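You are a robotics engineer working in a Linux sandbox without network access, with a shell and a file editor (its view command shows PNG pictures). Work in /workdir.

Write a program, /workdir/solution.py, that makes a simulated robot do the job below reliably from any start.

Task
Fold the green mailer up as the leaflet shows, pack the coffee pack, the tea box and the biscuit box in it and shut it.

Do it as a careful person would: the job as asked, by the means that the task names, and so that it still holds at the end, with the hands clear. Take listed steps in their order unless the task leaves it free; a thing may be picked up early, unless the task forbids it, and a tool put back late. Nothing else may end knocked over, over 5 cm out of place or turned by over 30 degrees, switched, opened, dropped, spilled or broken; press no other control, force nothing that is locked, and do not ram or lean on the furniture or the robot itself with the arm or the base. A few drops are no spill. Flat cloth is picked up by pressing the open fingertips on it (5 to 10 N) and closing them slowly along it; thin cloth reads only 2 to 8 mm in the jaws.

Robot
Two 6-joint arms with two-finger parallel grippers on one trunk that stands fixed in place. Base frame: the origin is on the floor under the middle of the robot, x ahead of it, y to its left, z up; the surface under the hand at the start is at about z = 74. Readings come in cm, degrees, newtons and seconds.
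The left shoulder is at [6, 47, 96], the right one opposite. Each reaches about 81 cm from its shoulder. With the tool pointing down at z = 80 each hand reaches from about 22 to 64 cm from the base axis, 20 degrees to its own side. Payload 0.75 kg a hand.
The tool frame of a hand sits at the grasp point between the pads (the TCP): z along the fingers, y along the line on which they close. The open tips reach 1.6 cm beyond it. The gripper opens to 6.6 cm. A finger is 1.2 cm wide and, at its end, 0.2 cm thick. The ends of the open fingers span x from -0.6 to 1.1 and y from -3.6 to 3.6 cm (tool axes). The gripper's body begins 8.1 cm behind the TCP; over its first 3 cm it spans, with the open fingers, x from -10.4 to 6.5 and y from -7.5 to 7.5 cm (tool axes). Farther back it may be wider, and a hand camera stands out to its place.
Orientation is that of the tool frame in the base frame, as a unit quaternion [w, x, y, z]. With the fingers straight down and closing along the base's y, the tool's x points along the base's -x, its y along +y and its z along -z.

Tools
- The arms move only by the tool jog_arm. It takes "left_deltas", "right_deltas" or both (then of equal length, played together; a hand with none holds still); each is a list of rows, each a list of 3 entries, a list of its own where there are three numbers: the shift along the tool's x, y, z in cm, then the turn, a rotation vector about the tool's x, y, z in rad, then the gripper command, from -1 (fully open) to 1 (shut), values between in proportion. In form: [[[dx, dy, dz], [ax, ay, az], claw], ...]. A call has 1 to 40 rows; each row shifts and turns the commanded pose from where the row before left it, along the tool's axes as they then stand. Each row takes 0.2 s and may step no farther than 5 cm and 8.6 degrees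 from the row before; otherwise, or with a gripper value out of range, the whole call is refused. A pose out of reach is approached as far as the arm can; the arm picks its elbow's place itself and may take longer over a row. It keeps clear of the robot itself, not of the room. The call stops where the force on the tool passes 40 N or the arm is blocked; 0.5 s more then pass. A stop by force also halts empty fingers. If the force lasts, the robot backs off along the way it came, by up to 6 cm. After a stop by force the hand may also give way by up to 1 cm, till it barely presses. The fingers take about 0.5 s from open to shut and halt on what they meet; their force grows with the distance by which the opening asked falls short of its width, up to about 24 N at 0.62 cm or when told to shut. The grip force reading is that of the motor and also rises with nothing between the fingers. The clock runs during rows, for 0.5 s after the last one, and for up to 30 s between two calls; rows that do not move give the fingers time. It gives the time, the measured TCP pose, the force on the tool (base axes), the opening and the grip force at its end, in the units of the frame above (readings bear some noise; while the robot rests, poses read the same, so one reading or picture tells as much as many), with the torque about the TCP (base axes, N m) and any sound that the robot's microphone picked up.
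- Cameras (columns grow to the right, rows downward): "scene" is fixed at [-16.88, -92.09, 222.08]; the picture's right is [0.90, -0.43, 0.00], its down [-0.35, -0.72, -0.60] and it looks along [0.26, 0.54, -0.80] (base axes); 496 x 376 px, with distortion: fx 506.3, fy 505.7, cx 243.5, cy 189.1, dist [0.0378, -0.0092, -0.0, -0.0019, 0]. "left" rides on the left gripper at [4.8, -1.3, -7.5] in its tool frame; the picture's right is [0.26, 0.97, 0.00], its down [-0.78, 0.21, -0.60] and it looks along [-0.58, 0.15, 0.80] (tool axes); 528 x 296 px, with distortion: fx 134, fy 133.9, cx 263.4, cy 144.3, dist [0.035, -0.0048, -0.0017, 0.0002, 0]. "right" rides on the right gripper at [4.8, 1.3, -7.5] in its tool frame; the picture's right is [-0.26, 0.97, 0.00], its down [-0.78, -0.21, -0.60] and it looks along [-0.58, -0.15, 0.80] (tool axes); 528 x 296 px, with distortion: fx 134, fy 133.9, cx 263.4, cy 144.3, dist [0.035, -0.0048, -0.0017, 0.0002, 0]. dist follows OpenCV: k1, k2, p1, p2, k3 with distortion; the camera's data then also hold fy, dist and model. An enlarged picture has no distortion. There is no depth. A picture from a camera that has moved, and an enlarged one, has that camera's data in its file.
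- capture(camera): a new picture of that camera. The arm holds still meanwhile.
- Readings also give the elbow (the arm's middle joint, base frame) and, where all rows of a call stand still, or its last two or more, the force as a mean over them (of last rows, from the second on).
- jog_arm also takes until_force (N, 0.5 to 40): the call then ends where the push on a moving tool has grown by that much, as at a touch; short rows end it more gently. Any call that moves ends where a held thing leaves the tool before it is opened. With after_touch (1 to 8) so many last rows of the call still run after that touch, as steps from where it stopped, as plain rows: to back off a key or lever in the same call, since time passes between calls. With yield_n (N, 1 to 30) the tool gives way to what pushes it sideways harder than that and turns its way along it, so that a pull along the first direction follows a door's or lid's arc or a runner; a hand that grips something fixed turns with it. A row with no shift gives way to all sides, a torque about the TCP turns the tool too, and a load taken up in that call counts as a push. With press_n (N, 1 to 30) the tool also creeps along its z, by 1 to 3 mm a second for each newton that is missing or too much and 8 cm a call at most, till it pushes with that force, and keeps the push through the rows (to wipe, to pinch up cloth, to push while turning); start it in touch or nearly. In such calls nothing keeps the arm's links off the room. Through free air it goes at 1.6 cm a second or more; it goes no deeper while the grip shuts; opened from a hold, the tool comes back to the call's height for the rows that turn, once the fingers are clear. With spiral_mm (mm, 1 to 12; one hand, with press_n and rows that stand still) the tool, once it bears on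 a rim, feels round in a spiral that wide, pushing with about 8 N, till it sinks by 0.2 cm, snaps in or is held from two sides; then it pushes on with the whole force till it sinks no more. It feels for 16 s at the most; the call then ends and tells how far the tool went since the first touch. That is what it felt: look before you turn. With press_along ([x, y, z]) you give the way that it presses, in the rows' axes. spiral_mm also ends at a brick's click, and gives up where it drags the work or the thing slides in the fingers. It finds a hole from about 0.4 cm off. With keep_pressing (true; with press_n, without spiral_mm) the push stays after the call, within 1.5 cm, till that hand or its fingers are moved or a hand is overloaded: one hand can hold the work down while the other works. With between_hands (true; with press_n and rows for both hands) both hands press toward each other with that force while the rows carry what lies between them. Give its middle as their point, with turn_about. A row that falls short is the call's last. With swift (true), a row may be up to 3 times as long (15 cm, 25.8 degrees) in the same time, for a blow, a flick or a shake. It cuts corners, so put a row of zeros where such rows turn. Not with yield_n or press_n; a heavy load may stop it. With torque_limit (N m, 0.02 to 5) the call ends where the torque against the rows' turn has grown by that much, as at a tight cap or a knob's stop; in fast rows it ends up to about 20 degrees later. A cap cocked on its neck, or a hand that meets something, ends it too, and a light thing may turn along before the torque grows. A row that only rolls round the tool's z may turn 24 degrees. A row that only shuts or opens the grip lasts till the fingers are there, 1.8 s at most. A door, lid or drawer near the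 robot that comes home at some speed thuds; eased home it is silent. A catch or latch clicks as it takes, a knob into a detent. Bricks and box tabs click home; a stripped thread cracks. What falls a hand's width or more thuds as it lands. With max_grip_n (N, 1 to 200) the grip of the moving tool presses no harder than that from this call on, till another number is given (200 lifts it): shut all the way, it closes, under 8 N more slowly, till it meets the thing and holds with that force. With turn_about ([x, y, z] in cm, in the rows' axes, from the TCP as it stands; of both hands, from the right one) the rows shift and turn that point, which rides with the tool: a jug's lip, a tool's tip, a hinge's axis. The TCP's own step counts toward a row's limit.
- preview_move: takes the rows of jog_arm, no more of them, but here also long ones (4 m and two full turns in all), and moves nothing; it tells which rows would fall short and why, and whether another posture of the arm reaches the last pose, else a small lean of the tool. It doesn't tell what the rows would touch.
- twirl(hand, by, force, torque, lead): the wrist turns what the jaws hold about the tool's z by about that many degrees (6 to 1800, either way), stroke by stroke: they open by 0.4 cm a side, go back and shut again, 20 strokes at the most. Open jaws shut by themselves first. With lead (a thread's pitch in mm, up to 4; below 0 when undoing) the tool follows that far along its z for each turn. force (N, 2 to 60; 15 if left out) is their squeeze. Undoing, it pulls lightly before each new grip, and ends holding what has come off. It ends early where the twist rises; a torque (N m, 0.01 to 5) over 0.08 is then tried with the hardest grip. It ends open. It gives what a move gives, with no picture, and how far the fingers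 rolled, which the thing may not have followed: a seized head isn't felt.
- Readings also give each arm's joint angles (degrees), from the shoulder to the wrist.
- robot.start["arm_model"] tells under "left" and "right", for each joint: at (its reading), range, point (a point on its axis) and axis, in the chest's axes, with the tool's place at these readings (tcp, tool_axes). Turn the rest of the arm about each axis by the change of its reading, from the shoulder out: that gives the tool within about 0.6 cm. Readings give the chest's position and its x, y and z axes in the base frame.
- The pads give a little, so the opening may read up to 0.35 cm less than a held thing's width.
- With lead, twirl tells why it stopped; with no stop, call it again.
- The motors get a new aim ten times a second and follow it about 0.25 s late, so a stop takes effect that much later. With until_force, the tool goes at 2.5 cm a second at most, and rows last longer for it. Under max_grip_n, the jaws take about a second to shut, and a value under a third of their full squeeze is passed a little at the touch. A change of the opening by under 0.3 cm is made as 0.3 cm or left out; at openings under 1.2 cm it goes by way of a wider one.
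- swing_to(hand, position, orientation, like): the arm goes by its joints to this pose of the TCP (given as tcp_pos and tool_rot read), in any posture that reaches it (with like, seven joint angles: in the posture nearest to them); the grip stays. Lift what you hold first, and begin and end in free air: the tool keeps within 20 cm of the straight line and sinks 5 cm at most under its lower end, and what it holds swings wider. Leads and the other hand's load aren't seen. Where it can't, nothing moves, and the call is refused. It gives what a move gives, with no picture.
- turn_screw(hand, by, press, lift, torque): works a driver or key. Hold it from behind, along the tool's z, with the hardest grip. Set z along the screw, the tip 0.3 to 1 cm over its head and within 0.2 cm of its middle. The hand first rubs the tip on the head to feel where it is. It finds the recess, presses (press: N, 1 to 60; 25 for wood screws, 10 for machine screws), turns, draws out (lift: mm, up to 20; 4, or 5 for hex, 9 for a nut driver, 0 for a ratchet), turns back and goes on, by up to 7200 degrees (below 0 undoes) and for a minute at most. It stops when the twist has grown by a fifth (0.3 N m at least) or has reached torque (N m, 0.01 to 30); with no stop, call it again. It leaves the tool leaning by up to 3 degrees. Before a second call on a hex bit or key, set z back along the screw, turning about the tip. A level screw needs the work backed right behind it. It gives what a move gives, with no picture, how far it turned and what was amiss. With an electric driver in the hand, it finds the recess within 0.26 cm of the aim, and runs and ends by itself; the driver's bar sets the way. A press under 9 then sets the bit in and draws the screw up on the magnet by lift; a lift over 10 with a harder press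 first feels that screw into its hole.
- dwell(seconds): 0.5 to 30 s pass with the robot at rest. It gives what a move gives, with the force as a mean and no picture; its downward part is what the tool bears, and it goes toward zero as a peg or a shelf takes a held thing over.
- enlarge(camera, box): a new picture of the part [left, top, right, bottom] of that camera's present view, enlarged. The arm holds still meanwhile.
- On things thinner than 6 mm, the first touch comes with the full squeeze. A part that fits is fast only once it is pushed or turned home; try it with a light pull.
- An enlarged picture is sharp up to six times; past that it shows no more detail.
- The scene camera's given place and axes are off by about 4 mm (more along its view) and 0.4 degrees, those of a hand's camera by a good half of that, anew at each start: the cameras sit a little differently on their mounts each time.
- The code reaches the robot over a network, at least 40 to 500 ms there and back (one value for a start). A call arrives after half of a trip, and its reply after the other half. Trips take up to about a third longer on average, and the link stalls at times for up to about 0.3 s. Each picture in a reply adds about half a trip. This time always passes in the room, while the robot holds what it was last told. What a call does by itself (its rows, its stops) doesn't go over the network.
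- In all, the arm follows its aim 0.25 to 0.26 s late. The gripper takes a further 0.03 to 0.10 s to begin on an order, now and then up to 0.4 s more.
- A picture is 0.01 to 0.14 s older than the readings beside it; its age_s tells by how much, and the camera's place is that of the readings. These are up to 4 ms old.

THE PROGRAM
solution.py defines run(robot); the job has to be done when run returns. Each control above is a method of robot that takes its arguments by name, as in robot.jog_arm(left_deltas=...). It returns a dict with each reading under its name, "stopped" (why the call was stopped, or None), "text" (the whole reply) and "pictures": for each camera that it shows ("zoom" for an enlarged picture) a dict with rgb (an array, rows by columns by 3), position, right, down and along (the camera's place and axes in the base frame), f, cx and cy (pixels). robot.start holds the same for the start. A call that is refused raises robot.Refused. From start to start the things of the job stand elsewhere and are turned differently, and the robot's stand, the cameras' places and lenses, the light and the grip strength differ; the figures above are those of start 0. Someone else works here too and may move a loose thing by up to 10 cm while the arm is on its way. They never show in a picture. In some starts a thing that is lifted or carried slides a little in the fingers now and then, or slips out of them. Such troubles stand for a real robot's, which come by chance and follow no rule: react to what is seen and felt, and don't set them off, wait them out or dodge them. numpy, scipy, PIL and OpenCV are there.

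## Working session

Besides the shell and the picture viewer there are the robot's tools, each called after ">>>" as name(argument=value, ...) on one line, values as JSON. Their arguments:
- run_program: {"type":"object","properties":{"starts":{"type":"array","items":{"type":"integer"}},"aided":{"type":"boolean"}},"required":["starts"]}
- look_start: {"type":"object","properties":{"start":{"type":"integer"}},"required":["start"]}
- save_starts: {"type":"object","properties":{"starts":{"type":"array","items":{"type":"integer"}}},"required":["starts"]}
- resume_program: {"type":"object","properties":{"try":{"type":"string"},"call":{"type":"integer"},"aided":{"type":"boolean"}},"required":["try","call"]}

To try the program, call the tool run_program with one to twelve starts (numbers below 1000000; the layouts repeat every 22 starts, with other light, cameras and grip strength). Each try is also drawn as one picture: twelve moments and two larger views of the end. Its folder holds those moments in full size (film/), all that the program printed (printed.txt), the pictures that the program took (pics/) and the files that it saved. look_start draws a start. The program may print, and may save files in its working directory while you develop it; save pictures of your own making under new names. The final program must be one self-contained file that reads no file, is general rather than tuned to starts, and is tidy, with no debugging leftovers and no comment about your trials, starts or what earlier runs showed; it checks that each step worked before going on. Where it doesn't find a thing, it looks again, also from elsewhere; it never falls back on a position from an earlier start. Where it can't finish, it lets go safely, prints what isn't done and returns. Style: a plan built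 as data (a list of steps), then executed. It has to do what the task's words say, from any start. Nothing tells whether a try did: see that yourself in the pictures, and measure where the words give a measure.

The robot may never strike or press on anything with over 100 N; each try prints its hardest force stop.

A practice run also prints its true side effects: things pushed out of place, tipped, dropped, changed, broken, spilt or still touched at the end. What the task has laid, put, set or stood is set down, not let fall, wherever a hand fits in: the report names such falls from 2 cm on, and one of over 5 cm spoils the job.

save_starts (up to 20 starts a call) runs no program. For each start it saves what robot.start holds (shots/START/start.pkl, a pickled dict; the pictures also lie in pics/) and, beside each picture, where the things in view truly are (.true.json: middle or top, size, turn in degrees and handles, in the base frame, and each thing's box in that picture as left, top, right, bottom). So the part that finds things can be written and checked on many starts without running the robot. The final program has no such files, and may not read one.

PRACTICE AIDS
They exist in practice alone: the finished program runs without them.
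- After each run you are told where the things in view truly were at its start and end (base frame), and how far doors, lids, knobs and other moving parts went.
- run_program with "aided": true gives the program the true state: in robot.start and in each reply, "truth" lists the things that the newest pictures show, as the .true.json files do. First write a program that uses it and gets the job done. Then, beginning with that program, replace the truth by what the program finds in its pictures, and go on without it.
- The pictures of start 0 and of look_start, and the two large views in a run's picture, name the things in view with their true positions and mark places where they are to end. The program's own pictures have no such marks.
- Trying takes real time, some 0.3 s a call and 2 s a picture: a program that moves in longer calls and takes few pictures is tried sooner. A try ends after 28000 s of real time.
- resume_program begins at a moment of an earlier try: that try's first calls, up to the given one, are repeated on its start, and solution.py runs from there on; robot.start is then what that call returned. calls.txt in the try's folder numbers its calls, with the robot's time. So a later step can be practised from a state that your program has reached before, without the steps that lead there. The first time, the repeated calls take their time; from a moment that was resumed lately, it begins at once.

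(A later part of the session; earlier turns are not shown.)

>>> run_program(starts=[0,1,2,3,4,5,6,7,8,9,10,11], aided=true)

```text
start 0: the program ran to its end; ended at 1614 s after 690 calls; force stops 0; side effects: none; picture: runs/098_start0/film.png
truly, at the start (base frame, cm): green mailer middle [29.9, 0.9, 74.1], turned -100.0 degrees; coffee pack middle [25.1, 29.6, 75.6], turned 113.0 degrees; green mailer inside top [30.3, 0.8, 74.3], turned -100.0 degrees; tea box middle [41.2, 30.8, 75.5], turned 127.0 degrees; biscuit box middle [28.6, -34.8, 75.3], turned 3.0 degrees; green mailer right back ear middle [36.6, -13.3, 74.1], turned to 0.0 degrees (shut 90.0, open 0.0); green mailer right lid wing middle [46.1, -13.8, 74.1], turned to 0.0 degrees (shut 90.0, open 0.0); green mailer right outer wall middle [27.5, -12.4, 74.1], turned to 0.0 degrees (shut 90.0, open 0.0); green mailer back wall middle [39.1, -0.8, 74.1], turned to -0.0 degrees (shut 90.0, open 0.0); green mailer right wall top middle [26.9, -15.9, 74.1], turned to 0.0 degrees (shut 90.0, open 0.0); green mailer lid middle [48.0, -2.4, 74.1], turned to -0.0 degrees (shut 90.0, open 0.0); green mailer right inner wall middle [26.3, -19.2, 74.1], turned to 0.0 degrees (shut 90.0, open 0.0); green mailer tuck flap middle [56.7, -4.0, 74.1], turned to -0.0 degrees (shut 90.0, open 0.0); green mailer left wall top middle [32.9, 17.6, 74.1], turned to 0.0 degrees (shut 90.0, open 0.0); green mailer left outer wall middle [32.3, 14.1, 74.1], turned to 0.0 degrees (shut 90.0, open 0.0); green mailer right front ear middle [18.6, -10.0, 74.1], turned to -0.0 degrees (shut 90.0, open 0.0)
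truly, at the end (base frame, cm): green mailer middle [40.7, -0.9, 74.1], turned -90.0 degrees; coffee pack middle [41.6, 5.0, 75.9], turned -93.0 degrees; green mailer inside top [41.1, -0.9, 74.3], turned -90.0 degrees; tea box middle [41.9, -6.7, 75.8], turned -88.0 degrees; biscuit box middle [41.1, -1.0, 75.6], turned -90.0 degrees; green mailer lid middle [49.7, -1.0, 85.8], turned to -26.3 degrees (shut 90.0, open 0.0); green mailer front wall middle [34.6, -0.9, 77.3], turned to 89.9 degrees (shut 90.0, open 0.0); green mailer left wall top middle [40.8, 9.1, 80.5], turned to 89.4 degrees (shut 90.0, open 0.0); green mailer back wall middle [46.9, -1.0, 77.3], turned to 89.4 degrees (shut 90.0, open 0.0); green mailer right wall top middle [40.6, -10.9, 80.4], turned to 91.6 degrees (shut 90.0, open 0.0); green mailer left inner wall middle [40.8, 8.7, 77.4], turned to 89.9 degrees (shut 90.0, open 0.0); green mailer tuck flap middle [53.7, -1.0, 93.6], turned to -0.4 degrees (shut 90.0, open 0.0); green mailer right lid wing middle [48.9, -12.4, 86.2], turned to 19.8 degrees (shut 90.0, open 0.0); green mailer right inner wall middle [40.7, -10.6, 77.3], turned to 87.8 degrees (shut 90.0, open 0.0); green mailer left lid wing middle [49.8, 10.6, 85.9], turned to 0.9 degrees (shut 90.0, open 0.0); green mailer left outer wall middle [40.8, 9.4, 77.3], turned to 89.6 degrees (shut 90.0, open 0.0)
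truly, parts that move: green mailer right back ear turns from 90 (shut) to 0 (open) degrees: 0 at the start, -69.7 to 151.2 on the way, 89.5 at the end; green mailer right lid wing turns from 90 (shut) to 0 (open) degrees: 0 at the start, 0 to 44.3 on the way, 19.8 at the end; green mailer right outer wall turns from 90 (shut) to 0 (open) degrees: 0 at the start, 0 to 90.4 on the way, 89.6 at the end; green mailer back wall turns from 90 (shut) to 0 (open) degrees: -0 at the start, -0.7 to 159.8 on the way, 89.4 at the end; green mailer right wall top turns from 90 (shut) to 0 (open) degrees: 0 at the start, 0 to 99.7 on the way, 91.6 at the end; green mailer lid turns from 90 (shut) to 0 (open) degrees: -0 at the start, -50.7 to 7.3 on the way, -26.3 at the end; green mailer right inner wall turns from 90 (shut) to 0 (open) degrees: 0 at the start, -0.1 to 102.7 on the way, 87.8 at the end; green mailer tuck flap turns from 90 (shut) to 0 (open) degrees: -0 at the start, -0.7 to 0.2 on the way, -0.4 at the end

start 1: the program ran to its end; ended at 1534 s after 708 calls; force stops 0; side effects: none; picture: runs/098_start1/film.png
truly, at the start (base frame, cm): green mailer middle [34.7, -2.2, 74.1], turned -111.0 degrees; coffee pack middle [42.4, 42.9, 75.6], turned -16.0 degrees; green mailer inside top [35.1, -2.3, 74.3], turned -111.0 degrees; tea box middle [48.9, 25.9, 75.5], turned -111.0 degrees; biscuit box middle [29.5, -35.9, 75.3], turned 163.0 degrees; green mailer left front ear middle [30.7, 13.0, 74.1], turned to -0.0 degrees (shut 90.0, open 0.0); green mailer left outer wall middle [39.6, 10.4, 74.1], turned to 0.0 degrees (shut 90.0, open 0.0); green mailer left wall top middle [40.8, 13.7, 74.1], turned to 0.0 degrees (shut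 90.0, open 0.0); green mailer right outer wall middle [29.8, -14.8, 74.1], turned to 0.0 degrees (shut 90.0, open 0.0); green mailer left inner wall middle [42.1, 16.9, 74.1], turned to 0.0 degrees (shut 90.0, open 0.0); green mailer right back ear middle [38.6, -17.4, 74.1], turned to 0.0 degrees (shut 90.0, open 0.0); green mailer right wall top middle [28.5, -18.0, 74.1], turned to 0.0 degrees (shut 90.0, open 0.0); green mailer right inner wall middle [27.3, -21.2, 74.1], turned to 0.0 degrees (shut 90.0, open 0.0); green mailer back wall middle [43.4, -5.5, 74.1], turned to -0.0 degrees (shut 90.0, open 0.0); green mailer right front ear middle [21.5, -10.7, 74.1], turned to -0.0 degrees (shut 90.0, open 0.0); green mailer front wall middle [26.0, 1.2, 74.1], turned to 0.0 degrees (shut 90.0, open 0.0)
truly, at the end (base frame, cm): green mailer middle [39.8, 0.6, 74.1], turned -90.0 degrees; coffee pack middle [40.4, 6.4, 75.9], turned -90.0 degrees; green mailer inside top [40.2, 0.6, 74.3], turned -90.0 degrees; tea box middle [36.4, 40.1, 76.5], turned -90.0 degrees; biscuit box middle [29.7, -39.1, 75.3], turned 90.0 degrees; green mailer left lid wing middle [48.7, 12.2, 85.9], turned to 0.9 degrees (shut 90.0, open 0.0); green mailer left wall top middle [39.7, 10.7, 80.4], turned to 90.5 degrees (shut 90.0, open 0.0); green mailer right lid wing middle [48.2, -10.7, 86.2], turned to 18.9 degrees (shut 90.0, open 0.0)
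truly, parts that move: green mailer left front ear turns from 90 (shut) to 0 (open) degrees: -0 at the start, -0 to 152.8 on the way, 89.5 at the end; green mailer left outer wall turns from 90 (shut) to 0 (open) degrees: 0 at the start, -0.1 to 90.4 on the way, 89.6 at the end; green mailer left wall top turns from 90 (shut) to 0 (open) degrees: 0 at the start, -0.7 to 98.5 on the way, 90.5 at the end; green mailer right outer wall turns from 90 (shut) to 0 (open) degrees: 0 at the start, 0 to 90.3 on the way, 89.6 at the end; green mailer left inner wall turns from 90 (shut) to 0 (open) degrees: 0 at the start, 0 to 109.4 on the way, 88.9 at the end; green mailer right back ear turns from 90 (shut) to 0 (open) degrees: 0 at the start, -67.9 to 147.5 on the way, 89.5 at the end; green mailer right wall top turns from 90 (shut) to 0 (open) degrees: 0 at the start, 0 to 100.1 on the way, 90.6 at the end; green mailer right inner wall turns from 90 (shut) to 0 (open) degrees: 0 at the start, -0.1 to 107.5 on the way, 88.8 at the end

start 2: the program ran to its end; ended at 1692 s after 721 calls; force stops 1, the hardest at 40 N; side effects: biscuit box was let fall 4 cm into its place; picture: runs/098_start2/film.png
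truly, at the start (base frame, cm): green mailer middle [29.8, 2.7, 74.1], turned -118.0 degrees; coffee pack middle [23.4, 33.0, 75.6], turned 137.0 degrees; green mailer inside top [30.2, 2.6, 74.3], turned -118.0 degrees; tea box middle [48.6, 33.1, 75.5], turned -95.0 degrees; biscuit box middle [48.1, -32.5, 75.3], turned 161.0 degrees; green mailer left inner wall middle [39.4, 20.8, 74.1], turned to 0.0 degrees (shut 90.0, open 0.0); green mailer left wall top middle [37.8, 17.8, 74.1], turned to 0.0 degrees (shut 90.0, open 0.0); green mailer left outer wall middle [36.2, 14.7, 74.1], turned to 0.0 degrees (shut 90.0, open 0.0); green mailer left front ear middle [27.7, 18.3, 74.1], turned to -0.0 degrees (shut 90.0, open 0.0); green mailer left back ear middle [43.9, 9.7, 74.1], turned to 0.0 degrees (shut 90.0, open 0.0); green mailer right outer wall middle [23.5, -9.2, 74.1], turned to 0.0 degrees (shut 90.0, open 0.0); green mailer right back ear middle [32.0, -12.8, 74.1], turned to 0.0 degrees (shut 90.0, open 0.0); green mailer right wall top middle [21.9, -12.3, 74.1], turned to 0.0 degrees (shut 90.0, open 0.0); green mailer back wall middle [38.1, -1.6, 74.1], turned to -0.0 degrees (shut 90.0, open 0.0); green mailer right inner wall middle [20.3, -15.3, 74.1], turned to 0.0 degrees (shut 90.0, open 0.0); green mailer right front ear middle [15.8, -4.2, 74.1], turned to -0.0 degrees (shut 90.0, open 0.0)
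truly, at the end (base frame, cm): green mailer middle [40.4, 0.2, 74.1], turned -90.0 degrees; coffee pack middle [41.2, 6.3, 75.9], turned -90.0 degrees; tea box middle [41.8, -2.5, 76.8], turned 32.0 degrees; biscuit box middle [40.8, 1.1, 76.7], turned 31.0 degrees; green mailer right lid wing middle [48.8, -11.2, 86.2], turned to 20.9 degrees (shut 90.0, open 0.0); green mailer left lid wing middle [49.4, 11.8, 85.8], turned to 1.1 degrees (shut 90.0, open 0.0); green mailer right wall top middle [40.4, -9.8, 80.5], turned to 90.0 degrees (shut 90.0, open 0.0); green mailer left wall top middle [40.4, 10.2, 80.4], turned to 91.3 degrees (shut 90.0, open 0.0); green mailer right outer wall middle [40.4, -10.1, 77.3], turned to 89.6 degrees (shut 90.0, open 0.0); green mailer left outer wall middle [40.4, 10.6, 77.3], turned to 89.6 degrees (shut 90.0, open 0.0); green mailer right inner wall middle [40.4, -9.4, 77.3], turned to 89.3 degrees (shut 90.0, open 0.0); green mailer right front ear middle [37.0, -9.8, 77.2], turned to 89.5 degrees (shut 90.0, open 0.0); green mailer left inner wall middle [40.4, 9.8, 77.3], turned to 88.0 degrees (shut 90.0, open 0.0); green mailer left front ear middle [37.0, 10.2, 77.2], turned to 89.5 degrees (shut 90.0, open 0.0); green mailer lid middle [49.5, 0.2, 85.7], turned to -27.7 degrees (shut 90.0, open 0.0); green mailer tuck flap middle [53.7, 0.2, 93.4], turned to -0.6 degrees (shut 90.0, open 0.0)
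truly, parts that move: green mailer left inner wall turns from 90 (shut) to 0 (open) degrees: 0 at the start, 0 to 109.5 on the way, 88 at the end; green mailer left wall top turns from 90 (shut) to 0 (open) degrees: 0 at the start, -0.6 to 99 on the way, 91.3 at the end; green mailer left outer wall turns from 90 (shut) to 0 (open) degrees: 0 at the start, -0.1 to 90.4 on the way, 89.6 at the end; green mailer left front ear turns from 90 (shut) to 0 (open) degrees: -0 at the start, -1.4 to 154.2 on the way, 89.5 at the end; green mailer left back ear turns from 90 (shut) to 0 (open) degrees: 0 at the start, -73.1 to 150.7 on the way, 89.5 at the end; green mailer right outer wall turns from 90 (shut) to 0 (open) degrees: 0 at the start, 0 to 90.4 on the way, 89.6 at the end; green mailer right back ear turns from 90 (shut) to 0 (open) degrees: 0 at the start, -72.5 to 149.5 on the way, 89.5 at the end; green mailer right wall top turns from 90 (shut) to 0 (open) degrees: 0 at the start, 0 to 99.4 on the way, 90 at the end

start 3: the program ran to its end; ended at 1750 s after 803 calls; force stops 0; side effects: none; picture: runs/098_start3/film.png
truly, at the start (base frame, cm): green mailer middle [23.7, 0.2, 74.1], turned -85.0 degrees; coffee pack middle [29.1, 36.5, 75.6], turned -63.0 degrees; green mailer inside top [24.1, 0.2, 74.3], turned -85.0 degrees; tea box middle [52.2, 27.9, 75.5], turned -49.0 degrees; biscuit box middle [42.7, -30.3, 75.3], turned 104.0 degrees; green mailer right lid wing middle [43.1, -9.9, 74.1], turned to 0.0 degrees (shut 90.0, open 0.0); green mailer right back ear middle [33.8, -11.8, 74.1], turned to 0.0 degrees (shut 90.0, open 0.0); green mailer lid middle [42.1, 1.6, 74.1], turned to -0.0 degrees (shut 90.0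, open 0.0); green mailer right outer wall middle [24.8, -13.3, 74.1], turned to 0.0 degrees (shut 90.0, open 0.0); green mailer right wall top middle [25.0, -16.8, 74.1], turned to 0.0 degrees (shut 90.0, open 0.0); green mailer back wall middle [33.0, 0.9, 74.1], turned to -0.0 degrees (shut 90.0, open 0.0); green mailer right inner wall middle [25.3, -20.2, 74.1], turned to 0.0 degrees (shut 90.0, open 0.0); green mailer tuck flap middle [50.8, 2.3, 74.1], turned to -0.0 degrees (shut 90.0, open 0.0); green mailer left back ear middle [31.8, 13.6, 74.1], turned to 0.0 degrees (shut 90.0, open 0.0); green mailer left wall top middle [22.3, 17.1, 74.1], turned to 0.0 degrees (shut 90.0, open 0.0); green mailer left outer wall middle [22.6, 13.6, 74.1], turned to 0.0 degrees (shut 90.0, open 0.0)
truly, at the end (base frame, cm): green mailer middle [40.2, -2.2, 74.1], turned -90.0 degrees; coffee pack middle [39.7, 3.1, 75.9], turned 102.0 degrees; green mailer inside top [40.6, -2.2, 74.3], turned -90.0 degrees; tea box middle [41.6, -8.4, 75.8], turned 88.0 degrees; biscuit box middle [40.8, -2.9, 75.6], turned -91.0 degrees; green mailer lid middle [49.1, -2.3, 85.8], turned to -26.2 degrees (shut 90.0, open 0.0); green mailer left wall top middle [40.3, 7.8, 80.5], turned to 90.3 degrees (shut 90.0, open 0.0); green mailer back wall middle [46.4, -2.3, 77.3], turned to 89.6 degrees (shut 90.0, open 0.0); green mailer front wall middle [34.1, -2.2, 77.3], turned to 89.9 degrees (shut 90.0, open 0.0); green mailer right wall top middle [40.2, -12.3, 80.4], turned to 92.3 degrees (shut 90.0, open 0.0); green mailer tuck flap middle [53.1, -2.3, 93.6], turned to -0.4 degrees (shut 90.0, open 0.0); green mailer right lid wing middle [48.4, -13.7, 86.2], turned to 18.7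 degrees (shut 90.0, open 0.0); green mailer left lid wing middle [49.3, 9.3, 85.9], turned to -1.4 degrees (shut 90.0, open 0.0); green mailer left inner wall middle [40.3, 7.4, 77.3], turned to 89.1 degrees (shut 90.0, open 0.0); green mailer right inner wall middle [40.2, -11.9, 77.3], turned to 87.1 degrees (shut 90.0, open 0.0); green mailer left outer wall middle [40.3, 8.1, 77.3], turned to 89.6 degrees (shut 90.0, open 0.0)
truly, parts that move: green mailer right lid wing turns from 90 (shut) to 0 (open) degrees: 0 at the start, 0 to 42.8 on the way, 18.7 at the end; green mailer right back ear turns from 90 (shut) to 0 (open) degrees: 0 at the start, -70.1 to 148.8 on the way, 89.5 at the end; green mailer lid turns from 90 (shut) to 0 (open) degrees: -0 at the start, -51.1 to 7.6 on the way, -26.2 at the end; green mailer right outer wall turns from 90 (shut) to 0 (open) degrees: 0 at the start, 0 to 90.5 on the way, 89.6 at the end; green mailer right wall top turns from 90 (shut) to 0 (open) degrees: 0 at the start, 0 to 99.7 on the way, 92.3 at the end; green mailer back wall turns from 90 (shut) to 0 (open) degrees: -0 at the start, -0.5 to 159.8 on the way, 89.6 at the end; green mailer right inner wall turns from 90 (shut) to 0 (open) degrees: 0 at the start, -0.1 to 109.5 on the way, 87.1 at the end; green mailer tuck flap turns from 90 (shut) to 0 (open) degrees: -0 at the start, -0.7 to 0.2 on the way, -0.4 at the end

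start 4: the program ran to its end; ended at 1364 s after 633 calls; force stops 0; side effects: welcome coffee was dropped, not set down; coffee pack was let fall 7 cm into its place; picture: runs/098_start4/film.png
truly, at the start (base frame, cm): green mailer middle [29.8, 0.0, 74.1], turned -85.0 degrees; coffee pack middle [29.4, 33.6, 75.6], turned -122.0 degrees; green mailer inside top [30.2, 0.0, 74.3], turned -85.0 degrees; tea box middle [55.0, 29.3, 75.5], turned -99.0 degrees; biscuit box middle [21.9, -35.0, 75.3], turned 107.0 degrees; green mailer left inner wall middle [28.1, 20.3, 74.1], turned to 0.0 degrees (shut 90.0, open 0.0); green mailer left back ear middle [37.9, 13.4, 74.1], turned to 0.0 degrees (shut 90.0, open 0.0); green mailer left wall top middle [28.4, 16.9, 74.1], turned to 0.0 degrees (shut 90.0, open 0.0); green mailer left outer wall middle [28.7, 13.4, 74.1], turned to 0.0 degrees (shut 90.0, open 0.0); green mailer left lid wing middle [47.3, 13.0, 74.1], turned to 0.0 degrees (shut 90.0, open 0.0); green mailer left front ear middle [19.6, 11.9, 74.1], turned to -0.0 degrees (shut 90.0, open 0.0); green mailer back wall middle [39.1, 0.7, 74.1], turned to -0.0 degrees (shut 90.0, open 0.0); green mailer right inner wall middle [31.5, -20.4, 74.1], turned to 0.0 degrees (shut 90.0, open 0.0); green mailer lid middle [48.2, 1.5, 74.1], turned to -0.0 degrees (shut 90.0, open 0.0); green mailer right wall top middle [31.2, -17.0, 74.1], turned to 0.0 degrees (shut 90.0, open 0.0); long wide pane middle [44.5, -78.5, 74.5], turned 0.0 degrees
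truly, at the end (base frame, cm): green mailer middle [40.3, 1.2, 74.1], turned -91.0 degrees; coffee pack middle [41.2, 8.4, 76.9], turned 62.0 degrees; green mailer inside top [40.7, 1.2, 74.3], turned -91.0 degrees; tea box middle [52.7, 39.1, 75.5], turned -90.0 degrees; biscuit box middle [31.2, -39.1, 75.3], turned 90.0 degrees; green mailer left wall top middle [40.4, 11.3, 80.5], turned to 89.3 degrees (shut 90.0, open 0.0); green mailer left lid wing middle [49.4, 12.7, 85.9], turned to 0.3 degrees (shut 90.0, open 0.0)
truly, parts that move: green mailer left inner wall turns from 90 (shut) to 0 (open) degrees: 0 at the start, 0 to 109.9 on the way, 90 at the end; green mailer left back ear turns from 90 (shut) to 0 (open) degrees: 0 at the start, -71.2 to 153.3 on the way, 89.5 at the end; green mailer left wall top turns from 90 (shut) to 0 (open) degrees: 0 at the start, -0.6 to 98.1 on the way, 89.3 at the end; green mailer left outer wall turns from 90 (shut) to 0 (open) degrees: 0 at the start, -0.1 to 90.4 on the way, 89.6 at the end; green mailer left lid wing turns from 90 (shut) to 0 (open) degrees: 0 at the start, 0 to 0.3 on the way, 0.3 at the end; green mailer left front ear turns from 90 (shut) to 0 (open) degrees: -0 at the start, -1.4 to 152 on the way, 89.5 at the end; green mailer back wall turns from 90 (shut) to 0 (open) degrees: -0 at the start, -0.6 to 160 on the way, 89.4 at the end; green mailer right inner wall turns from 90 (shut) to 0 (open) degrees: 0 at the start, -0.1 to 107.6 on the way, 88 at the end

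start 5: the program ran to its end; ended at 1579 s after 700 calls; force stops 0; side effects: welcome coffee was dropped, not set down; coffee pack was let fall 8 cm into its place; picture: runs/098_start5/film.png
truly, at the start (base frame, cm): green mailer middle [28.8, 5.4, 74.1], turned -80.0 degrees; coffee pack middle [33.4, 35.1, 75.6], turned -163.0 degrees; green mailer inside top [29.2, 5.5, 74.3], turned -80.0 degrees; tea box middle [45.6, 30.5, 75.5], turned -164.0 degrees; biscuit box middle [27.5, -37.1, 75.3], turned -123.0 degrees; green mailer right outer wall middle [31.1, -7.9, 74.1], turned to 0.0 degrees (shut 90.0, open 0.0); green mailer right back ear middle [40.0, -5.6, 74.1], turned to 0.0 degrees (shut 90.0, open 0.0); green mailer right wall top middle [31.7, -11.3, 74.1], turned to 0.0 degrees (shut 90.0, open 0.0); green mailer right inner wall middle [32.3, -14.7, 74.1], turned to 0.0 degrees (shut 90.0, open 0.0); green mailer right front ear middle [22.0, -8.7, 74.1], turned to -0.0 degrees (shut 90.0, open 0.0); green mailer back wall middle [38.0, 7.0, 74.1], turned to -0.0 degrees (shut 90.0, open 0.0); green mailer right lid wing middle [49.1, -2.8, 74.1], turned to 0.0 degrees (shut 90.0, open 0.0); green mailer front wall middle [19.7, 3.9, 74.1], turned to 0.0 degrees (shut 90.0, open 0.0); green mailer left back ear middle [35.7, 19.5, 74.1], turned to 0.0 degrees (shut 90.0, open 0.0); green mailer lid middle [47.0, 8.5, 74.1], turned to -0.0 degrees (shut 90.0, open 0.0); green mailer left inner wall middle [25.4, 25.5, 74.1], turned to 0.0 degrees (shut 90.0, open 0.0)
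truly, at the end (base frame, cm): green mailer middle [41.8, 2.2, 74.1], turned -89.0 degrees; coffee pack middle [42.4, 5.4, 75.9], turned -82.0 degrees; green mailer inside top [42.2, 2.2, 74.3], turned -89.0 degrees; tea box middle [43.2, 0.1, 75.8], turned -83.0 degrees; biscuit box middle [29.9, -38.7, 75.3], turned -91.0 degrees; green mailer left wall top middle [41.7, 12.2, 80.5], turned to 89.1 degrees (shut 90.0, open 0.0); green mailer left lid wing middle [50.6, 13.8, 85.9], turned to 0.8 degrees (shut 90.0, open 0.0)
truly, parts that move: green mailer right outer wall turns from 90 (shut) to 0 (open) degrees: 0 at the start, 0 to 90.4 on the way, 89.6 at the end; green mailer right back ear turns from 90 (shut) to 0 (open) degrees: 0 at the start, -70.1 to 147.4 on the way, 89.5 at the end; green mailer right wall top turns from 90 (shut) to 0 (open) degrees: 0 at the start, 0 to 99.4 on the way, 93.2 at the end; green mailer right inner wall turns from 90 (shut) to 0 (open) degrees: 0 at the start, -0.1 to 108 on the way, 86.1 at the end; green mailer right front ear turns from 90 (shut) to 0 (open) degrees: -0 at the start, -0 to 156.1 on the way, 89.5 at the end; green mailer back wall turns from 90 (shut) to 0 (open) degrees: -0 at the start, -0.7 to 159.9 on the way, 89.4 at the end; green mailer right lid wing turns from 90 (shut) to 0 (open) degrees: 0 at the start, 0 to 42.5 on the way, 18.7 at the end; green mailer front wall turns from 90 (shut) to 0 (open) degrees: 0 at the start, 0 to 132.6 on the way, 89.7 at the end

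start 6: the program ran to its end; ended at 1329 s after 602 calls; force stops 0; side effects: welcome coffee was dropped, not set down; coffee pack was let fall 5 cm into its place; picture: runs/098_start6/film.png
truly, at the start (base frame, cm): green mailer middle [32.0, 2.1, 74.1], turned -85.0 degrees; coffee pack middle [24.9, 37.5, 75.6], turned 31.0 degrees; green mailer inside top [32.4, 2.2, 74.3], turned -85.0 degrees; tea box middle [43.1, 31.2, 75.5], turned -96.0 degrees; biscuit box middle [25.5, -30.2, 75.3], turned 51.0 degrees; green mailer right outer wall middle [33.2, -11.3, 74.1], turned to 0.0 degrees (shut 90.0, open 0.0); green mailer right wall top middle [33.5, -14.8, 74.1], turned to 0.0 degrees (shut 90.0, open 0.0); green mailer right back ear middle [42.3, -9.7, 74.1], turned to 0.0 degrees (shut 90.0, open 0.0); green mailer right inner wall middle [33.8, -18.2, 74.1], turned to 0.0 degrees (shut 90.0, open 0.0); green mailer right front ear middle [24.0, -11.4, 74.1], turned to -0.0 degrees (shut 90.0, open 0.0); green mailer back wall middle [41.3, 3.0, 74.1], turned to -0.0 degrees (shut 90.0, open 0.0); green mailer front wall middle [22.8, 1.3, 74.1], turned to 0.0 degrees (shut 90.0, open 0.0); green mailer right lid wing middle [51.5, -7.7, 74.1], turned to 0.0 degrees (shut 90.0, open 0.0); green mailer left inner wall middle [30.1, 22.5, 74.1], turned to 0.0 degrees (shut 90.0, open 0.0); green mailer left wall top middle [30.5, 19.0, 74.1], turned to 0.0 degrees (shut 90.0, open 0.0); green mailer lid middle [50.4, 3.8, 74.1], turned to -0.0 degrees (shut 90.0, open 0.0)
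truly, at the end (base frame, cm): green mailer middle [39.8, 1.2, 74.1], turned -91.0 degrees; coffee pack middle [41.0, 7.4, 76.9], turned -146.0 degrees; green mailer inside top [40.2, 1.2, 74.3], turned -91.0 degrees; tea box middle [42.0, 39.2, 75.5], turned -90.0 degrees; biscuit box middle [29.5, -39.0, 75.3], turned 91.0 degrees; green mailer left lid wing middle [48.9, 12.6, 85.9], turned to 0.1 degrees (shut 90.0, open 0.0); green mailer left wall top middle [39.9, 11.2, 80.5], turned to 90.3 degrees (shut 90.0, open 0.0)
truly, parts that move: green mailer right outer wall turns from 90 (shut) to 0 (open) degrees: 0 at the start, 0 to 90.4 on the way, 89.6 at the end; green mailer right wall top turns from 90 (shut) to 0 (open) degrees: 0 at the start, 0 to 99.8 on the way, 90.7 at the end; green mailer right back ear turns from 90 (shut) to 0 (open) degrees: 0 at the start, -68.9 to 146.7 on the way, 89.5 at the end; green mailer right inner wall turns from 90 (shut) to 0 (open) degrees: 0 at the start, -0.1 to 109.4 on the way, 88.7 at the end; green mailer right front ear turns from 90 (shut) to 0 (open) degrees: -0 at the start, -0.4 to 153.9 on the way, 89.5 at the end; green mailer back wall turns from 90 (shut) to 0 (open) degrees: -0 at the start, -0.4 to 159.8 on the way, 89.4 at the end; green mailer front wall turns from 90 (shut) to 0 (open) degrees: 0 at the start, 0 to 133.9 on the way, 89.7 at the end; green mailer right lid wing turns from 90 (shut) to 0 (open) degrees: 0 at the start, 0 to 21.9 on the way, 13.6 at the end

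start 7: the program ran to its end; ended at 2206 s after 919 calls; force stops 0; side effects: welcome tea was dropped, not set down; tea box was let fall 8 cm into its place; picture: runs/098_start7/film.png
truly, at the start (base frame, cm): green mailer middle [28.0, 6.8, 74.1], turned -102.0 degrees; coffee pack middle [33.1, 40.1, 75.6], turned 173.0 degrees; green mailer inside top [28.4, 6.7, 74.3], turned -102.0 degrees; tea box middle [46.6, 24.3, 75.5], turned -134.0 degrees; biscuit box middle [42.5, -36.4, 75.3], turned -155.0 degrees; green mailer left inner wall middle [32.1, 26.8, 74.1], turned to 0.0 degrees (shut 90.0, open 0.0); green mailer left wall top middle [31.4, 23.4, 74.1], turned to 0.0 degrees (shut 90.0, open 0.0); green mailer right back ear middle [34.5, -7.5, 74.1], turned to 0.0 degrees (shut 90.0, open 0.0); green mailer left outer wall middle [30.7, 20.0, 74.1], turned to 0.0 degrees (shut 90.0, open 0.0); green mailer right outer wall middle [25.3, -6.4, 74.1], turned to 0.0 degrees (shut 90.0, open 0.0); green mailer right wall top middle [24.6, -9.8, 74.1], turned to 0.0 degrees (shut 90.0, open 0.0); green mailer right lid wing middle [43.9, -8.2, 74.1], turned to 0.0 degrees (shut 90.0, open 0.0); green mailer right inner wall middle [23.9, -13.2, 74.1], turned to 0.0 degrees (shut 90.0, open 0.0); green mailer left back ear middle [39.6, 17.4, 74.1], turned to 0.0 degrees (shut 90.0, open 0.0); green mailer back wall middle [37.2, 4.9, 74.1], turned to -0.0 degrees (shut 90.0, open 0.0); green mailer left front ear middle [21.6, 21.1, 74.1], turned to -0.0 degrees (shut 90.0, open 0.0)
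truly, at the end (base frame, cm): green mailer middle [40.0, -0.3, 74.1], turned -89.0 degrees; coffee pack middle [39.4, 5.9, 75.9], turned -87.0 degrees; green mailer inside top [40.4, -0.3, 74.3], turned -89.0 degrees; tea box middle [41.2, -4.8, 75.8], turned 87.0 degrees; biscuit box middle [40.4, -0.5, 76.7], turned -136.0 degrees; green mailer lid middle [48.9, -0.2, 85.8], turned to -26.2 degrees (shut 90.0, open 0.0); green mailer front wall middle [33.9, -0.3, 77.3], turned to 89.8 degrees (shut 90.0, open 0.0); green mailer left wall top middle [39.9, 9.7, 80.4], turned to 91.1 degrees (shut 90.0, open 0.0); green mailer back wall middle [46.2, -0.2, 77.3], turned to 89.7 degrees (shut 90.0, open 0.0); green mailer right wall top middle [40.1, -10.3, 80.5], turned to 87.5 degrees (shut 90.0, open 0.0); green mailer tuck flap middle [52.9, -0.2, 93.7], turned to -0.4 degrees (shut 90.0, open 0.0); green mailer left inner wall middle [40.0, 9.4, 77.3], turned to 88.3 degrees (shut 90.0, open 0.0); green mailer right lid wing middle [48.4, -11.6, 86.2], turned to 18.7 degrees (shut 90.0, open 0.0); green mailer left lid wing middle [48.8, 11.3, 85.9], turned to 0.7 degrees (shut 90.0, open 0.0); green mailer right inner wall middle [40.1, -9.9, 77.4], turned to 91.9 degrees (shut 90.0, open 0.0); green mailer left outer wall middle [39.9, 10.1, 77.3], turned to 89.6 degrees (shut 90.0, open 0.0)
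truly, parts that move: green mailer left inner wall turns from 90 (shut) to 0 (open) degrees: 0 at the start, 0 to 110.2 on the way, 88.3 at the end; green mailer left wall top turns from 90 (shut) to 0 (open) degrees: 0 at the start, -0.6 to 99.2 on the way, 91.1 at the end; green mailer right back ear turns from 90 (shut) to 0 (open) degrees: 0 at the start, -68 to 144.8 on the way, 89.5 at the end; green mailer left outer wall turns from 90 (shut) to 0 (open) degrees: 0 at the start, -0.1 to 90.5 on the way, 89.6 at the end; green mailer right outer wall turns from 90 (shut) to 0 (open) degrees: 0 at the start, 0 to 90.4 on the way, 89.6 at the end; green mailer right wall top turns from 90 (shut) to 0 (open) degrees: 0 at the start, 0 to 98.6 on the way, 87.5 at the end; green mailer right lid wing turns from 90 (shut) to 0 (open) degrees: 0 at the start, 0 to 41.8 on the way, 18.7 at the end; green mailer right inner wall turns from 90 (shut) to 0 (open) degrees: 0 at the start, -0.1 to 109.5 on the way, 91.9 at the end

start 8: the program ran to its end; ended at 1576 s after 682 calls; force stops 2, the hardest at 44 N; side effects: none; picture: runs/098_start8/film.png
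truly, at the start (base frame, cm): green mailer middle [30.4, 6.4, 74.1], turned -71.0 degrees; coffee pack middle [23.3, 40.5, 75.6], turned 10.0 degrees; green mailer inside top [30.8, 6.6, 74.3], turned -71.0 degrees; tea box middle [40.0, 36.5, 75.5], turned -162.0 degrees; biscuit box middle [50.7, -34.4, 75.3], turned 173.0 degrees; green mailer left back ear middle [34.9, 21.5, 74.1], turned to 0.0 degrees (shut 90.0, open 0.0); green mailer left lid wing middle [44.2, 23.4, 74.1], turned to 0.0 degrees (shut 90.0, open 0.0); green mailer left wall top middle [24.8, 22.5, 74.1], turned to 0.0 degrees (shut 90.0, open 0.0); green mailer left inner wall middle [23.7, 25.7, 74.1], turned to 0.0 degrees (shut 90.0, open 0.0); green mailer left outer wall middle [26.0, 19.2, 74.1], turned to 0.0 degrees (shut 90.0, open 0.0); green mailer back wall middle [39.2, 9.5, 74.1], turned to -0.0 degrees (shut 90.0, open 0.0); green mailer lid middle [47.9, 12.5, 74.1], turned to -0.0 degrees (shut 90.0, open 0.0); green mailer right front ear middle [26.0, -8.6, 74.1], turned to -0.0 degrees (shut 90.0, open 0.0); green mailer right outer wall middle [34.9, -6.3, 74.1], turned to 0.0 degrees (shut 90.0, open 0.0); green mailer left front ear middle [17.6, 15.5, 74.1], turned to -0.0 degrees (shut 90.0, open 0.0); green mailer right wall top middle [36.0, -9.6, 74.1], turned to 0.0 degrees (shut 90.0, open 0.0)
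truly, at the end (base frame, cm): green mailer middle [39.8, 1.5, 74.1], turned -90.0 degrees; coffee pack middle [40.8, 7.6, 75.9], turned -91.0 degrees; green mailer inside top [40.2, 1.5, 74.3], turned -90.0 degrees; tea box middle [40.5, -4.1, 75.8], turned 90.0 degrees; biscuit box middle [41.1, 1.5, 75.6], turned -90.0 degrees; green mailer lid middle [48.9, 1.4, 85.7], turned to -27.4 degrees (shut 90.0, open 0.0); green mailer right wall top middle [39.8, -8.6, 80.5], turned to 89.9 degrees (shut 90.0, open 0.0); green mailer back wall middle [46.0, 1.4, 77.3], turned to 89.4 degrees (shut 90.0, open 0.0); green mailer front wall middle [33.7, 1.5, 77.3], turned to 89.9 degrees (shut 90.0, open 0.0); green mailer left wall top middle [39.9, 11.5, 80.5], turned to 89.8 degrees (shut 90.0, open 0.0); green mailer tuck flap middle [53.0, 1.4, 93.5], turned to -0.4 degrees (shut 90.0, open 0.0); green mailer right lid wing middle [48.2, -10.0, 86.2], turned to 19.4 degrees (shut 90.0, open 0.0); green mailer right inner wall middle [39.8, -8.2, 77.4], turned to 89.4 degrees (shut 90.0, open 0.0); green mailer left lid wing middle [48.9, 13.0, 85.8], turned to 1.1 degrees (shut 90.0, open 0.0); green mailer left inner wall middle [39.9, 11.1, 77.4], turned to 89.6 degrees (shut 90.0, open 0.0); green mailer right outer wall middle [39.8, -8.9, 77.3], turned to 89.6 degrees (shut 90.0, open 0.0)
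truly, parts that move: green mailer left back ear turns from 90 (shut) to 0 (open) degrees: 0 at the start, -71.5 to 157.5 on the way, 89.5 at the end; green mailer left lid wing turns from 90 (shut) to 0 (open) degrees: 0 at the start, -0.4 to 6.7 on the way, 1.1 at the end; green mailer left wall top turns from 90 (shut) to 0 (open) degrees: 0 at the start, -0.6 to 98.7 on the way, 89.8 at the end; green mailer left inner wall turns from 90 (shut) to 0 (open) degrees: 0 at the start, -5.9 to 109.4 on the way, 89.6 at the end; green mailer left outer wall turns from 90 (shut) to 0 (open) degrees: 0 at the start, -0.1 to 90.8 on the way, 89.6 at the end; green mailer back wall turns from 90 (shut) to 0 (open) degrees: -0 at the start, -0.5 to 160.1 on the way, 89.4 at the end; green mailer lid turns from 90 (shut) to 0 (open) degrees: -0 at the start, -50.8 to 7.4 on the way, -27.4 at the end; green mailer right front ear turns from 90 (shut) to 0 (open) degrees: -0 at the start, -0 to 153.5 on the way, 89.5 at the end

start 9: the program ran to its end; ended at 1568 s after 759 calls; force stops 1, the hardest at 40 N; side effects: none; picture: runs/098_start9/film.png
truly, at the start (base frame, cm): green mailer middle [32.1, 9.2, 74.1], turned -117.0 degrees; coffee pack middle [30.6, 45.2, 75.6], turned 71.0 degrees; green mailer inside top [32.4, 9.0, 74.3], turned -117.0 degrees; tea box middle [50.5, 34.3, 75.5], turned -74.0 degrees; biscuit box middle [43.6, -33.0, 75.3], turned 13.0 degrees; green mailer right outer wall middle [26.0, -2.9, 74.1], turned to 0.0 degrees (shut 90.0, open 0.0); green mailer right wall top middle [24.5, -6.0, 74.1], turned to 0.0 degrees (shut 90.0, open 0.0); green mailer right back ear middle [34.6, -6.3, 74.1], turned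 to 0.0 degrees (shut 90.0, open 0.0); green mailer right inner wall middle [22.9, -9.1, 74.1], turned to 0.0 degrees (shut 90.0, open 0.0); green mailer right front ear middle [18.2, 1.9, 74.1], turned to -0.0 degrees (shut 90.0, open 0.0); green mailer back wall middle [40.4, 5.0, 74.1], turned to -0.0 degrees (shut 90.0, open 0.0); green mailer front wall middle [23.8, 13.3, 74.1], turned to 0.0 degrees (shut 90.0, open 0.0); green mailer left inner wall middle [41.2, 27.4, 74.1], turned to 0.0 degrees (shut 90.0, open 0.0); green mailer left wall top middle [39.7, 24.3, 74.1], turned to 0.0 degrees (shut 90.0, open 0.0); green mailer right lid wing middle [43.5, -9.5, 74.1], turned to 0.0 degrees (shut 90.0, open 0.0); green mailer left outer wall middle [38.1, 21.2, 74.1], turned to 0.0 degrees (shut 90.0, open 0.0)
truly, at the end (base frame, cm): green mailer middle [39.6, 0.7, 74.1], turned -90.0 degrees; coffee pack middle [40.0, 6.6, 75.9], turned 90.0 degrees; green mailer inside top [40.0, 0.7, 74.3], turned -90.0 degrees; tea box middle [29.7, 38.9, 76.5], turned 91.0 degrees; biscuit box middle [43.6, -39.0, 75.3], turned -89.0 degrees; green mailer left lid wing middle [48.5, 12.3, 85.9], turned to 0.9 degrees (shut 90.0, open 0.0); green mailer left wall top middle [39.6, 10.8, 80.5], turned to 89.8 degrees (shut 90.0, open 0.0); green mailer right lid wing middle [47.9, -10.7, 86.2], turned to 18.7 degrees (shut 90.0, open 0.0)
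truly, parts that move: green mailer right outer wall turns from 90 (shut) to 0 (open) degrees: 0 at the start, 0 to 90.4 on the way, 89.6 at the end; green mailer right wall top turns from 90 (shut) to 0 (open) degrees: 0 at the start, 0 to 99.5 on the way, 90.3 at the end; green mailer right back ear turns from 90 (shut) to 0 (open) degrees: 0 at the start, -70.7 to 146.9 on the way, 89.5 at the end; green mailer right inner wall turns from 90 (shut) to 0 (open) degrees: 0 at the start, 0 to 107.9 on the way, 89.1 at the end; green mailer right front ear turns from 90 (shut) to 0 (open) degrees: -0 at the start, -0 to 154.2 on the way, 89.5 at the end; green mailer back wall turns from 90 (shut) to 0 (open) degrees: -0 at the start, -0.6 to 160.1 on the way, 89.4 at the end; green mailer front wall turns from 90 (shut) to 0 (open) degrees: 0 at the start, 0 to 130.3 on the way, 90.1 at the end; green mailer left inner wall turns from 90 (shut) to 0 (open) degrees: 0 at the start, 0 to 109.3 on the way, 89.5 at the end

start 10: the program ran to its end; ended at 2696 s after 1199 calls; force stops 0; side effects: welcome coffee was dropped, not set down; coffee pack was let fall 7 cm into its place; picture: runs/098_start10/film.png
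truly, at the start (base frame, cm): green mailer middle [29.0, -3.1, 74.1], turned -58.0 degrees; coffee pack middle [51.9, 28.5, 75.6], turned -131.0 degrees; green mailer inside top [29.3, -2.9, 74.3], turned -58.0 degrees; tea box middle [31.9, 34.9, 75.5], turned 66.0 degrees; biscuit box middle [34.1, -31.9, 75.3], turned 34.0 degrees; green mailer left lid wing middle [38.7, 16.5, 74.1], turned to 0.0 degrees (shut 90.0, open 0.0); green mailer left back ear middle [30.1, 12.6, 74.1], turned to 0.0 degrees (shut 90.0, open 0.0); green mailer lid middle [44.7, 6.6, 74.1], turned to -0.0 degrees (shut 90.0, open 0.0); green mailer back wall middle [36.9, 1.8, 74.1], turned to -0.0 degrees (shut 90.0, open 0.0); green mailer tuck flap middle [52.2, 11.2, 74.1], turned to -0.0 degrees (shut 90.0, open 0.0); green mailer right outer wall middle [36.1, -14.6, 74.1], turned to 0.0 degrees (shut 90.0, open 0.0); green mailer right wall top middle [37.9, -17.6, 74.1], turned to 0.0 degrees (shut 90.0, open 0.0); green mailer right front ear middle [27.9, -18.8, 74.1], turned to -0.0 degrees (shut 90.0, open 0.0); green mailer left outer wall middle [21.9, 8.4, 74.1], turned to 0.0 degrees (shut 90.0, open 0.0); green mailer right inner wall middle [39.7, -20.5, 74.1], turned to 0.0 degrees (shut 90.0, open 0.0); green mailer right back ear middle [43.5, -9.1, 74.1], turned to 0.0 degrees (shut 90.0, open 0.0)
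truly, at the end (base frame, cm): green mailer middle [47.0, -12.2, 74.1], turned -67.0 degrees; coffee pack middle [45.7, -5.4, 75.9], turned 113.0 degrees; green mailer inside top [47.4, -12.0, 74.3], turned -67.0 degrees; tea box middle [46.0, -13.8, 75.8], turned 110.0 degrees; biscuit box middle [42.9, -9.3, 81.5], turned 23.0 degrees; green mailer right wall top middle [51.0, -21.4, 80.5], turned to 89.8 degrees (shut 90.0, open 0.0); green mailer front wall middle [41.3, -14.6, 77.3], turned to 89.5 degrees (shut 90.0, open 0.0); green mailer right outer wall middle [51.1, -21.7, 77.3], turned to 89.6 degrees (shut 90.0, open 0.0); green mailer right inner wall middle [50.8, -21.1, 77.4], turned to 89.5 degrees (shut 90.0, open 0.0)
truly, parts that move: green mailer left lid wing turns from 90 (shut) to 0 (open) degrees: 0 at the start, 0 to 2.2 on the way, 0.8 at the end; green mailer left back ear turns from 90 (shut) to 0 (open) degrees: 0 at the start, -71.5 to 151.5 on the way, 89.5 at the end; green mailer lid turns from 90 (shut) to 0 (open) degrees: -0 at the start, -50.9 to 7.1 on the way, -27.2 at the end; green mailer back wall turns from 90 (shut) to 0 (open) degrees: -0 at the start, -0.6 to 160.1 on the way, 89.5 at the end; green mailer tuck flap turns from 90 (shut) to 0 (open) degrees: -0 at the start, -0.8 to 0.2 on the way, -0.4 at the end; green mailer right outer wall turns from 90 (shut) to 0 (open) degrees: 0 at the start, 0 to 90.4 on the way, 89.6 at the end; green mailer right wall top turns from 90 (shut) to 0 (open) degrees: 0 at the start, 0 to 99.3 on the way, 89.8 at the end; green mailer right front ear turns from 90 (shut) to 0 (open) degrees: -0 at the start, -0.3 to 154 on the way, 89.5 at the end

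start 11: the program ran to its end; ended at 1476 s after 636 calls; force stops 0; side effects: none; picture: runs/098_start11/film.png
truly, at the start (base frame, cm): green mailer middle [31.4, 1.1, 74.1], turned -102.0 degrees; coffee pack middle [29.2, 32.3, 75.6], turned -63.0 degrees; green mailer inside top [31.8, 1.1, 74.3], turned -102.0 degrees; tea box middle [51.2, 23.2, 75.5], turned 84.0 degrees; biscuit box middle [38.4, -30.5, 75.3], turned -126.0 degrees; green mailer left inner wall middle [35.5, 21.1, 74.1], turned to 0.0 degrees (shut 90.0, open 0.0); green mailer left wall top middle [34.8, 17.8, 74.1], turned to 0.0 degrees (shut 90.0, open 0.0); green mailer right back ear middle [37.8, -13.2, 74.1], turned to 0.0 degrees (shut 90.0, open 0.0); green mailer right outer wall middle [28.7, -12.1, 74.1], turned to 0.0 degrees (shut 90.0, open 0.0); green mailer right wall top middle [28.0, -15.5, 74.1], turned to 0.0 degrees (shut 90.0, open 0.0); green mailer right inner wall middle [27.3, -18.8, 74.1], turned to 0.0 degrees (shut 90.0, open 0.0); green mailer left back ear middle [43.0, 11.8, 74.1], turned to 0.0 degrees (shut 90.0, open 0.0); green mailer left outer wall middle [34.1, 14.4, 74.1], turned to 0.0 degrees (shut 90.0, open 0.0); green mailer back wall middle [40.5, -0.7, 74.1], turned to -0.0 degrees (shut 90.0, open 0.0); green mailer right lid wing middle [47.2, -13.9, 74.1], turned to 0.0 degrees (shut 90.0, open 0.0); green mailer right front ear middle [19.9, -9.5, 74.1], turned to -0.0 degrees (shut 90.0, open 0.0)
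truly, at the end (base frame, cm): green mailer middle [40.1, 0.9, 74.1], turned -91.0 degrees; coffee pack middle [40.6, 7.2, 75.9], turned -92.0 degrees; green mailer inside top [40.5, 0.9, 74.3], turned -91.0 degrees; tea box middle [41.1, -5.3, 75.8], turned -91.0 degrees; biscuit box middle [40.8, 1.1, 75.6], turned -90.0 degrees; green mailer lid middle [49.1, 0.8, 85.7], turned to -27.5 degrees (shut 90.0, open 0.0); green mailer front wall middle [33.9, 1.0, 77.3], turned to 90.0 degrees (shut 90.0, open 0.0); green mailer back wall middle [46.3, 0.8, 77.3], turned to 89.3 degrees (shut 90.0, open 0.0); green mailer left wall top middle [40.2, 10.9, 80.4], turned to 91.9 degrees (shut 90.0, open 0.0); green mailer right wall top middle [39.9, -9.1, 80.4], turned to 90.9 degrees (shut 90.0, open 0.0); green mailer tuck flap middle [53.3, 0.7, 93.5], turned to -0.5 degrees (shut 90.0, open 0.0); green mailer right lid wing middle [48.5, -10.7, 86.1], turned to 15.6 degrees (shut 90.0, open 0.0); green mailer left inner wall middle [40.2, 10.5, 77.3], turned to 87.4 degrees (shut 90.0, open 0.0); green mailer right inner wall middle [39.9, -8.7, 77.3], turned to 88.4 degrees (shut 90.0, open 0.0); green mailer left lid wing middle [49.3, 12.3, 85.8], turned to 0.7 degrees (shut 90.0, open 0.0); green mailer left outer wall middle [40.2, 11.3, 77.3], turned to 89.6 degrees (shut 90.0, open 0.0)
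truly, parts that move: green mailer left inner wall turns from 90 (shut) to 0 (open) degrees: 0 at the start, 0 to 109.8 on the way, 87.4 at the end; green mailer left wall top turns from 90 (shut) to 0 (open) degrees: 0 at the start, -0.6 to 98.2 on the way, 91.9 at the end; green mailer right back ear turns from 90 (shut) to 0 (open) degrees: 0 at the start, -71 to 146 on the way, 89.5 at the end; green mailer right outer wall turns from 90 (shut) to 0 (open) degrees: 0 at the start, 0 to 90.4 on the way, 89.6 at the end; green mailer right wall top turns from 90 (shut) to 0 (open) degrees: 0 at the start, 0 to 99.8 on the way, 90.9 at the end; green mailer right inner wall turns from 90 (shut) to 0 (open) degrees: 0 at the start, -0.1 to 108 on the way, 88.4 at the end; green mailer left back ear turns from 90 (shut) to 0 (open) degrees: 0 at the start, -72.1 to 153.3 on the way, 89.5 at the end; green mailer left outer wall turns from 90 (shut) to 0 (open) degrees: 0 at the start, -0.1 to 90.5 on the way, 89.6 at the end
```

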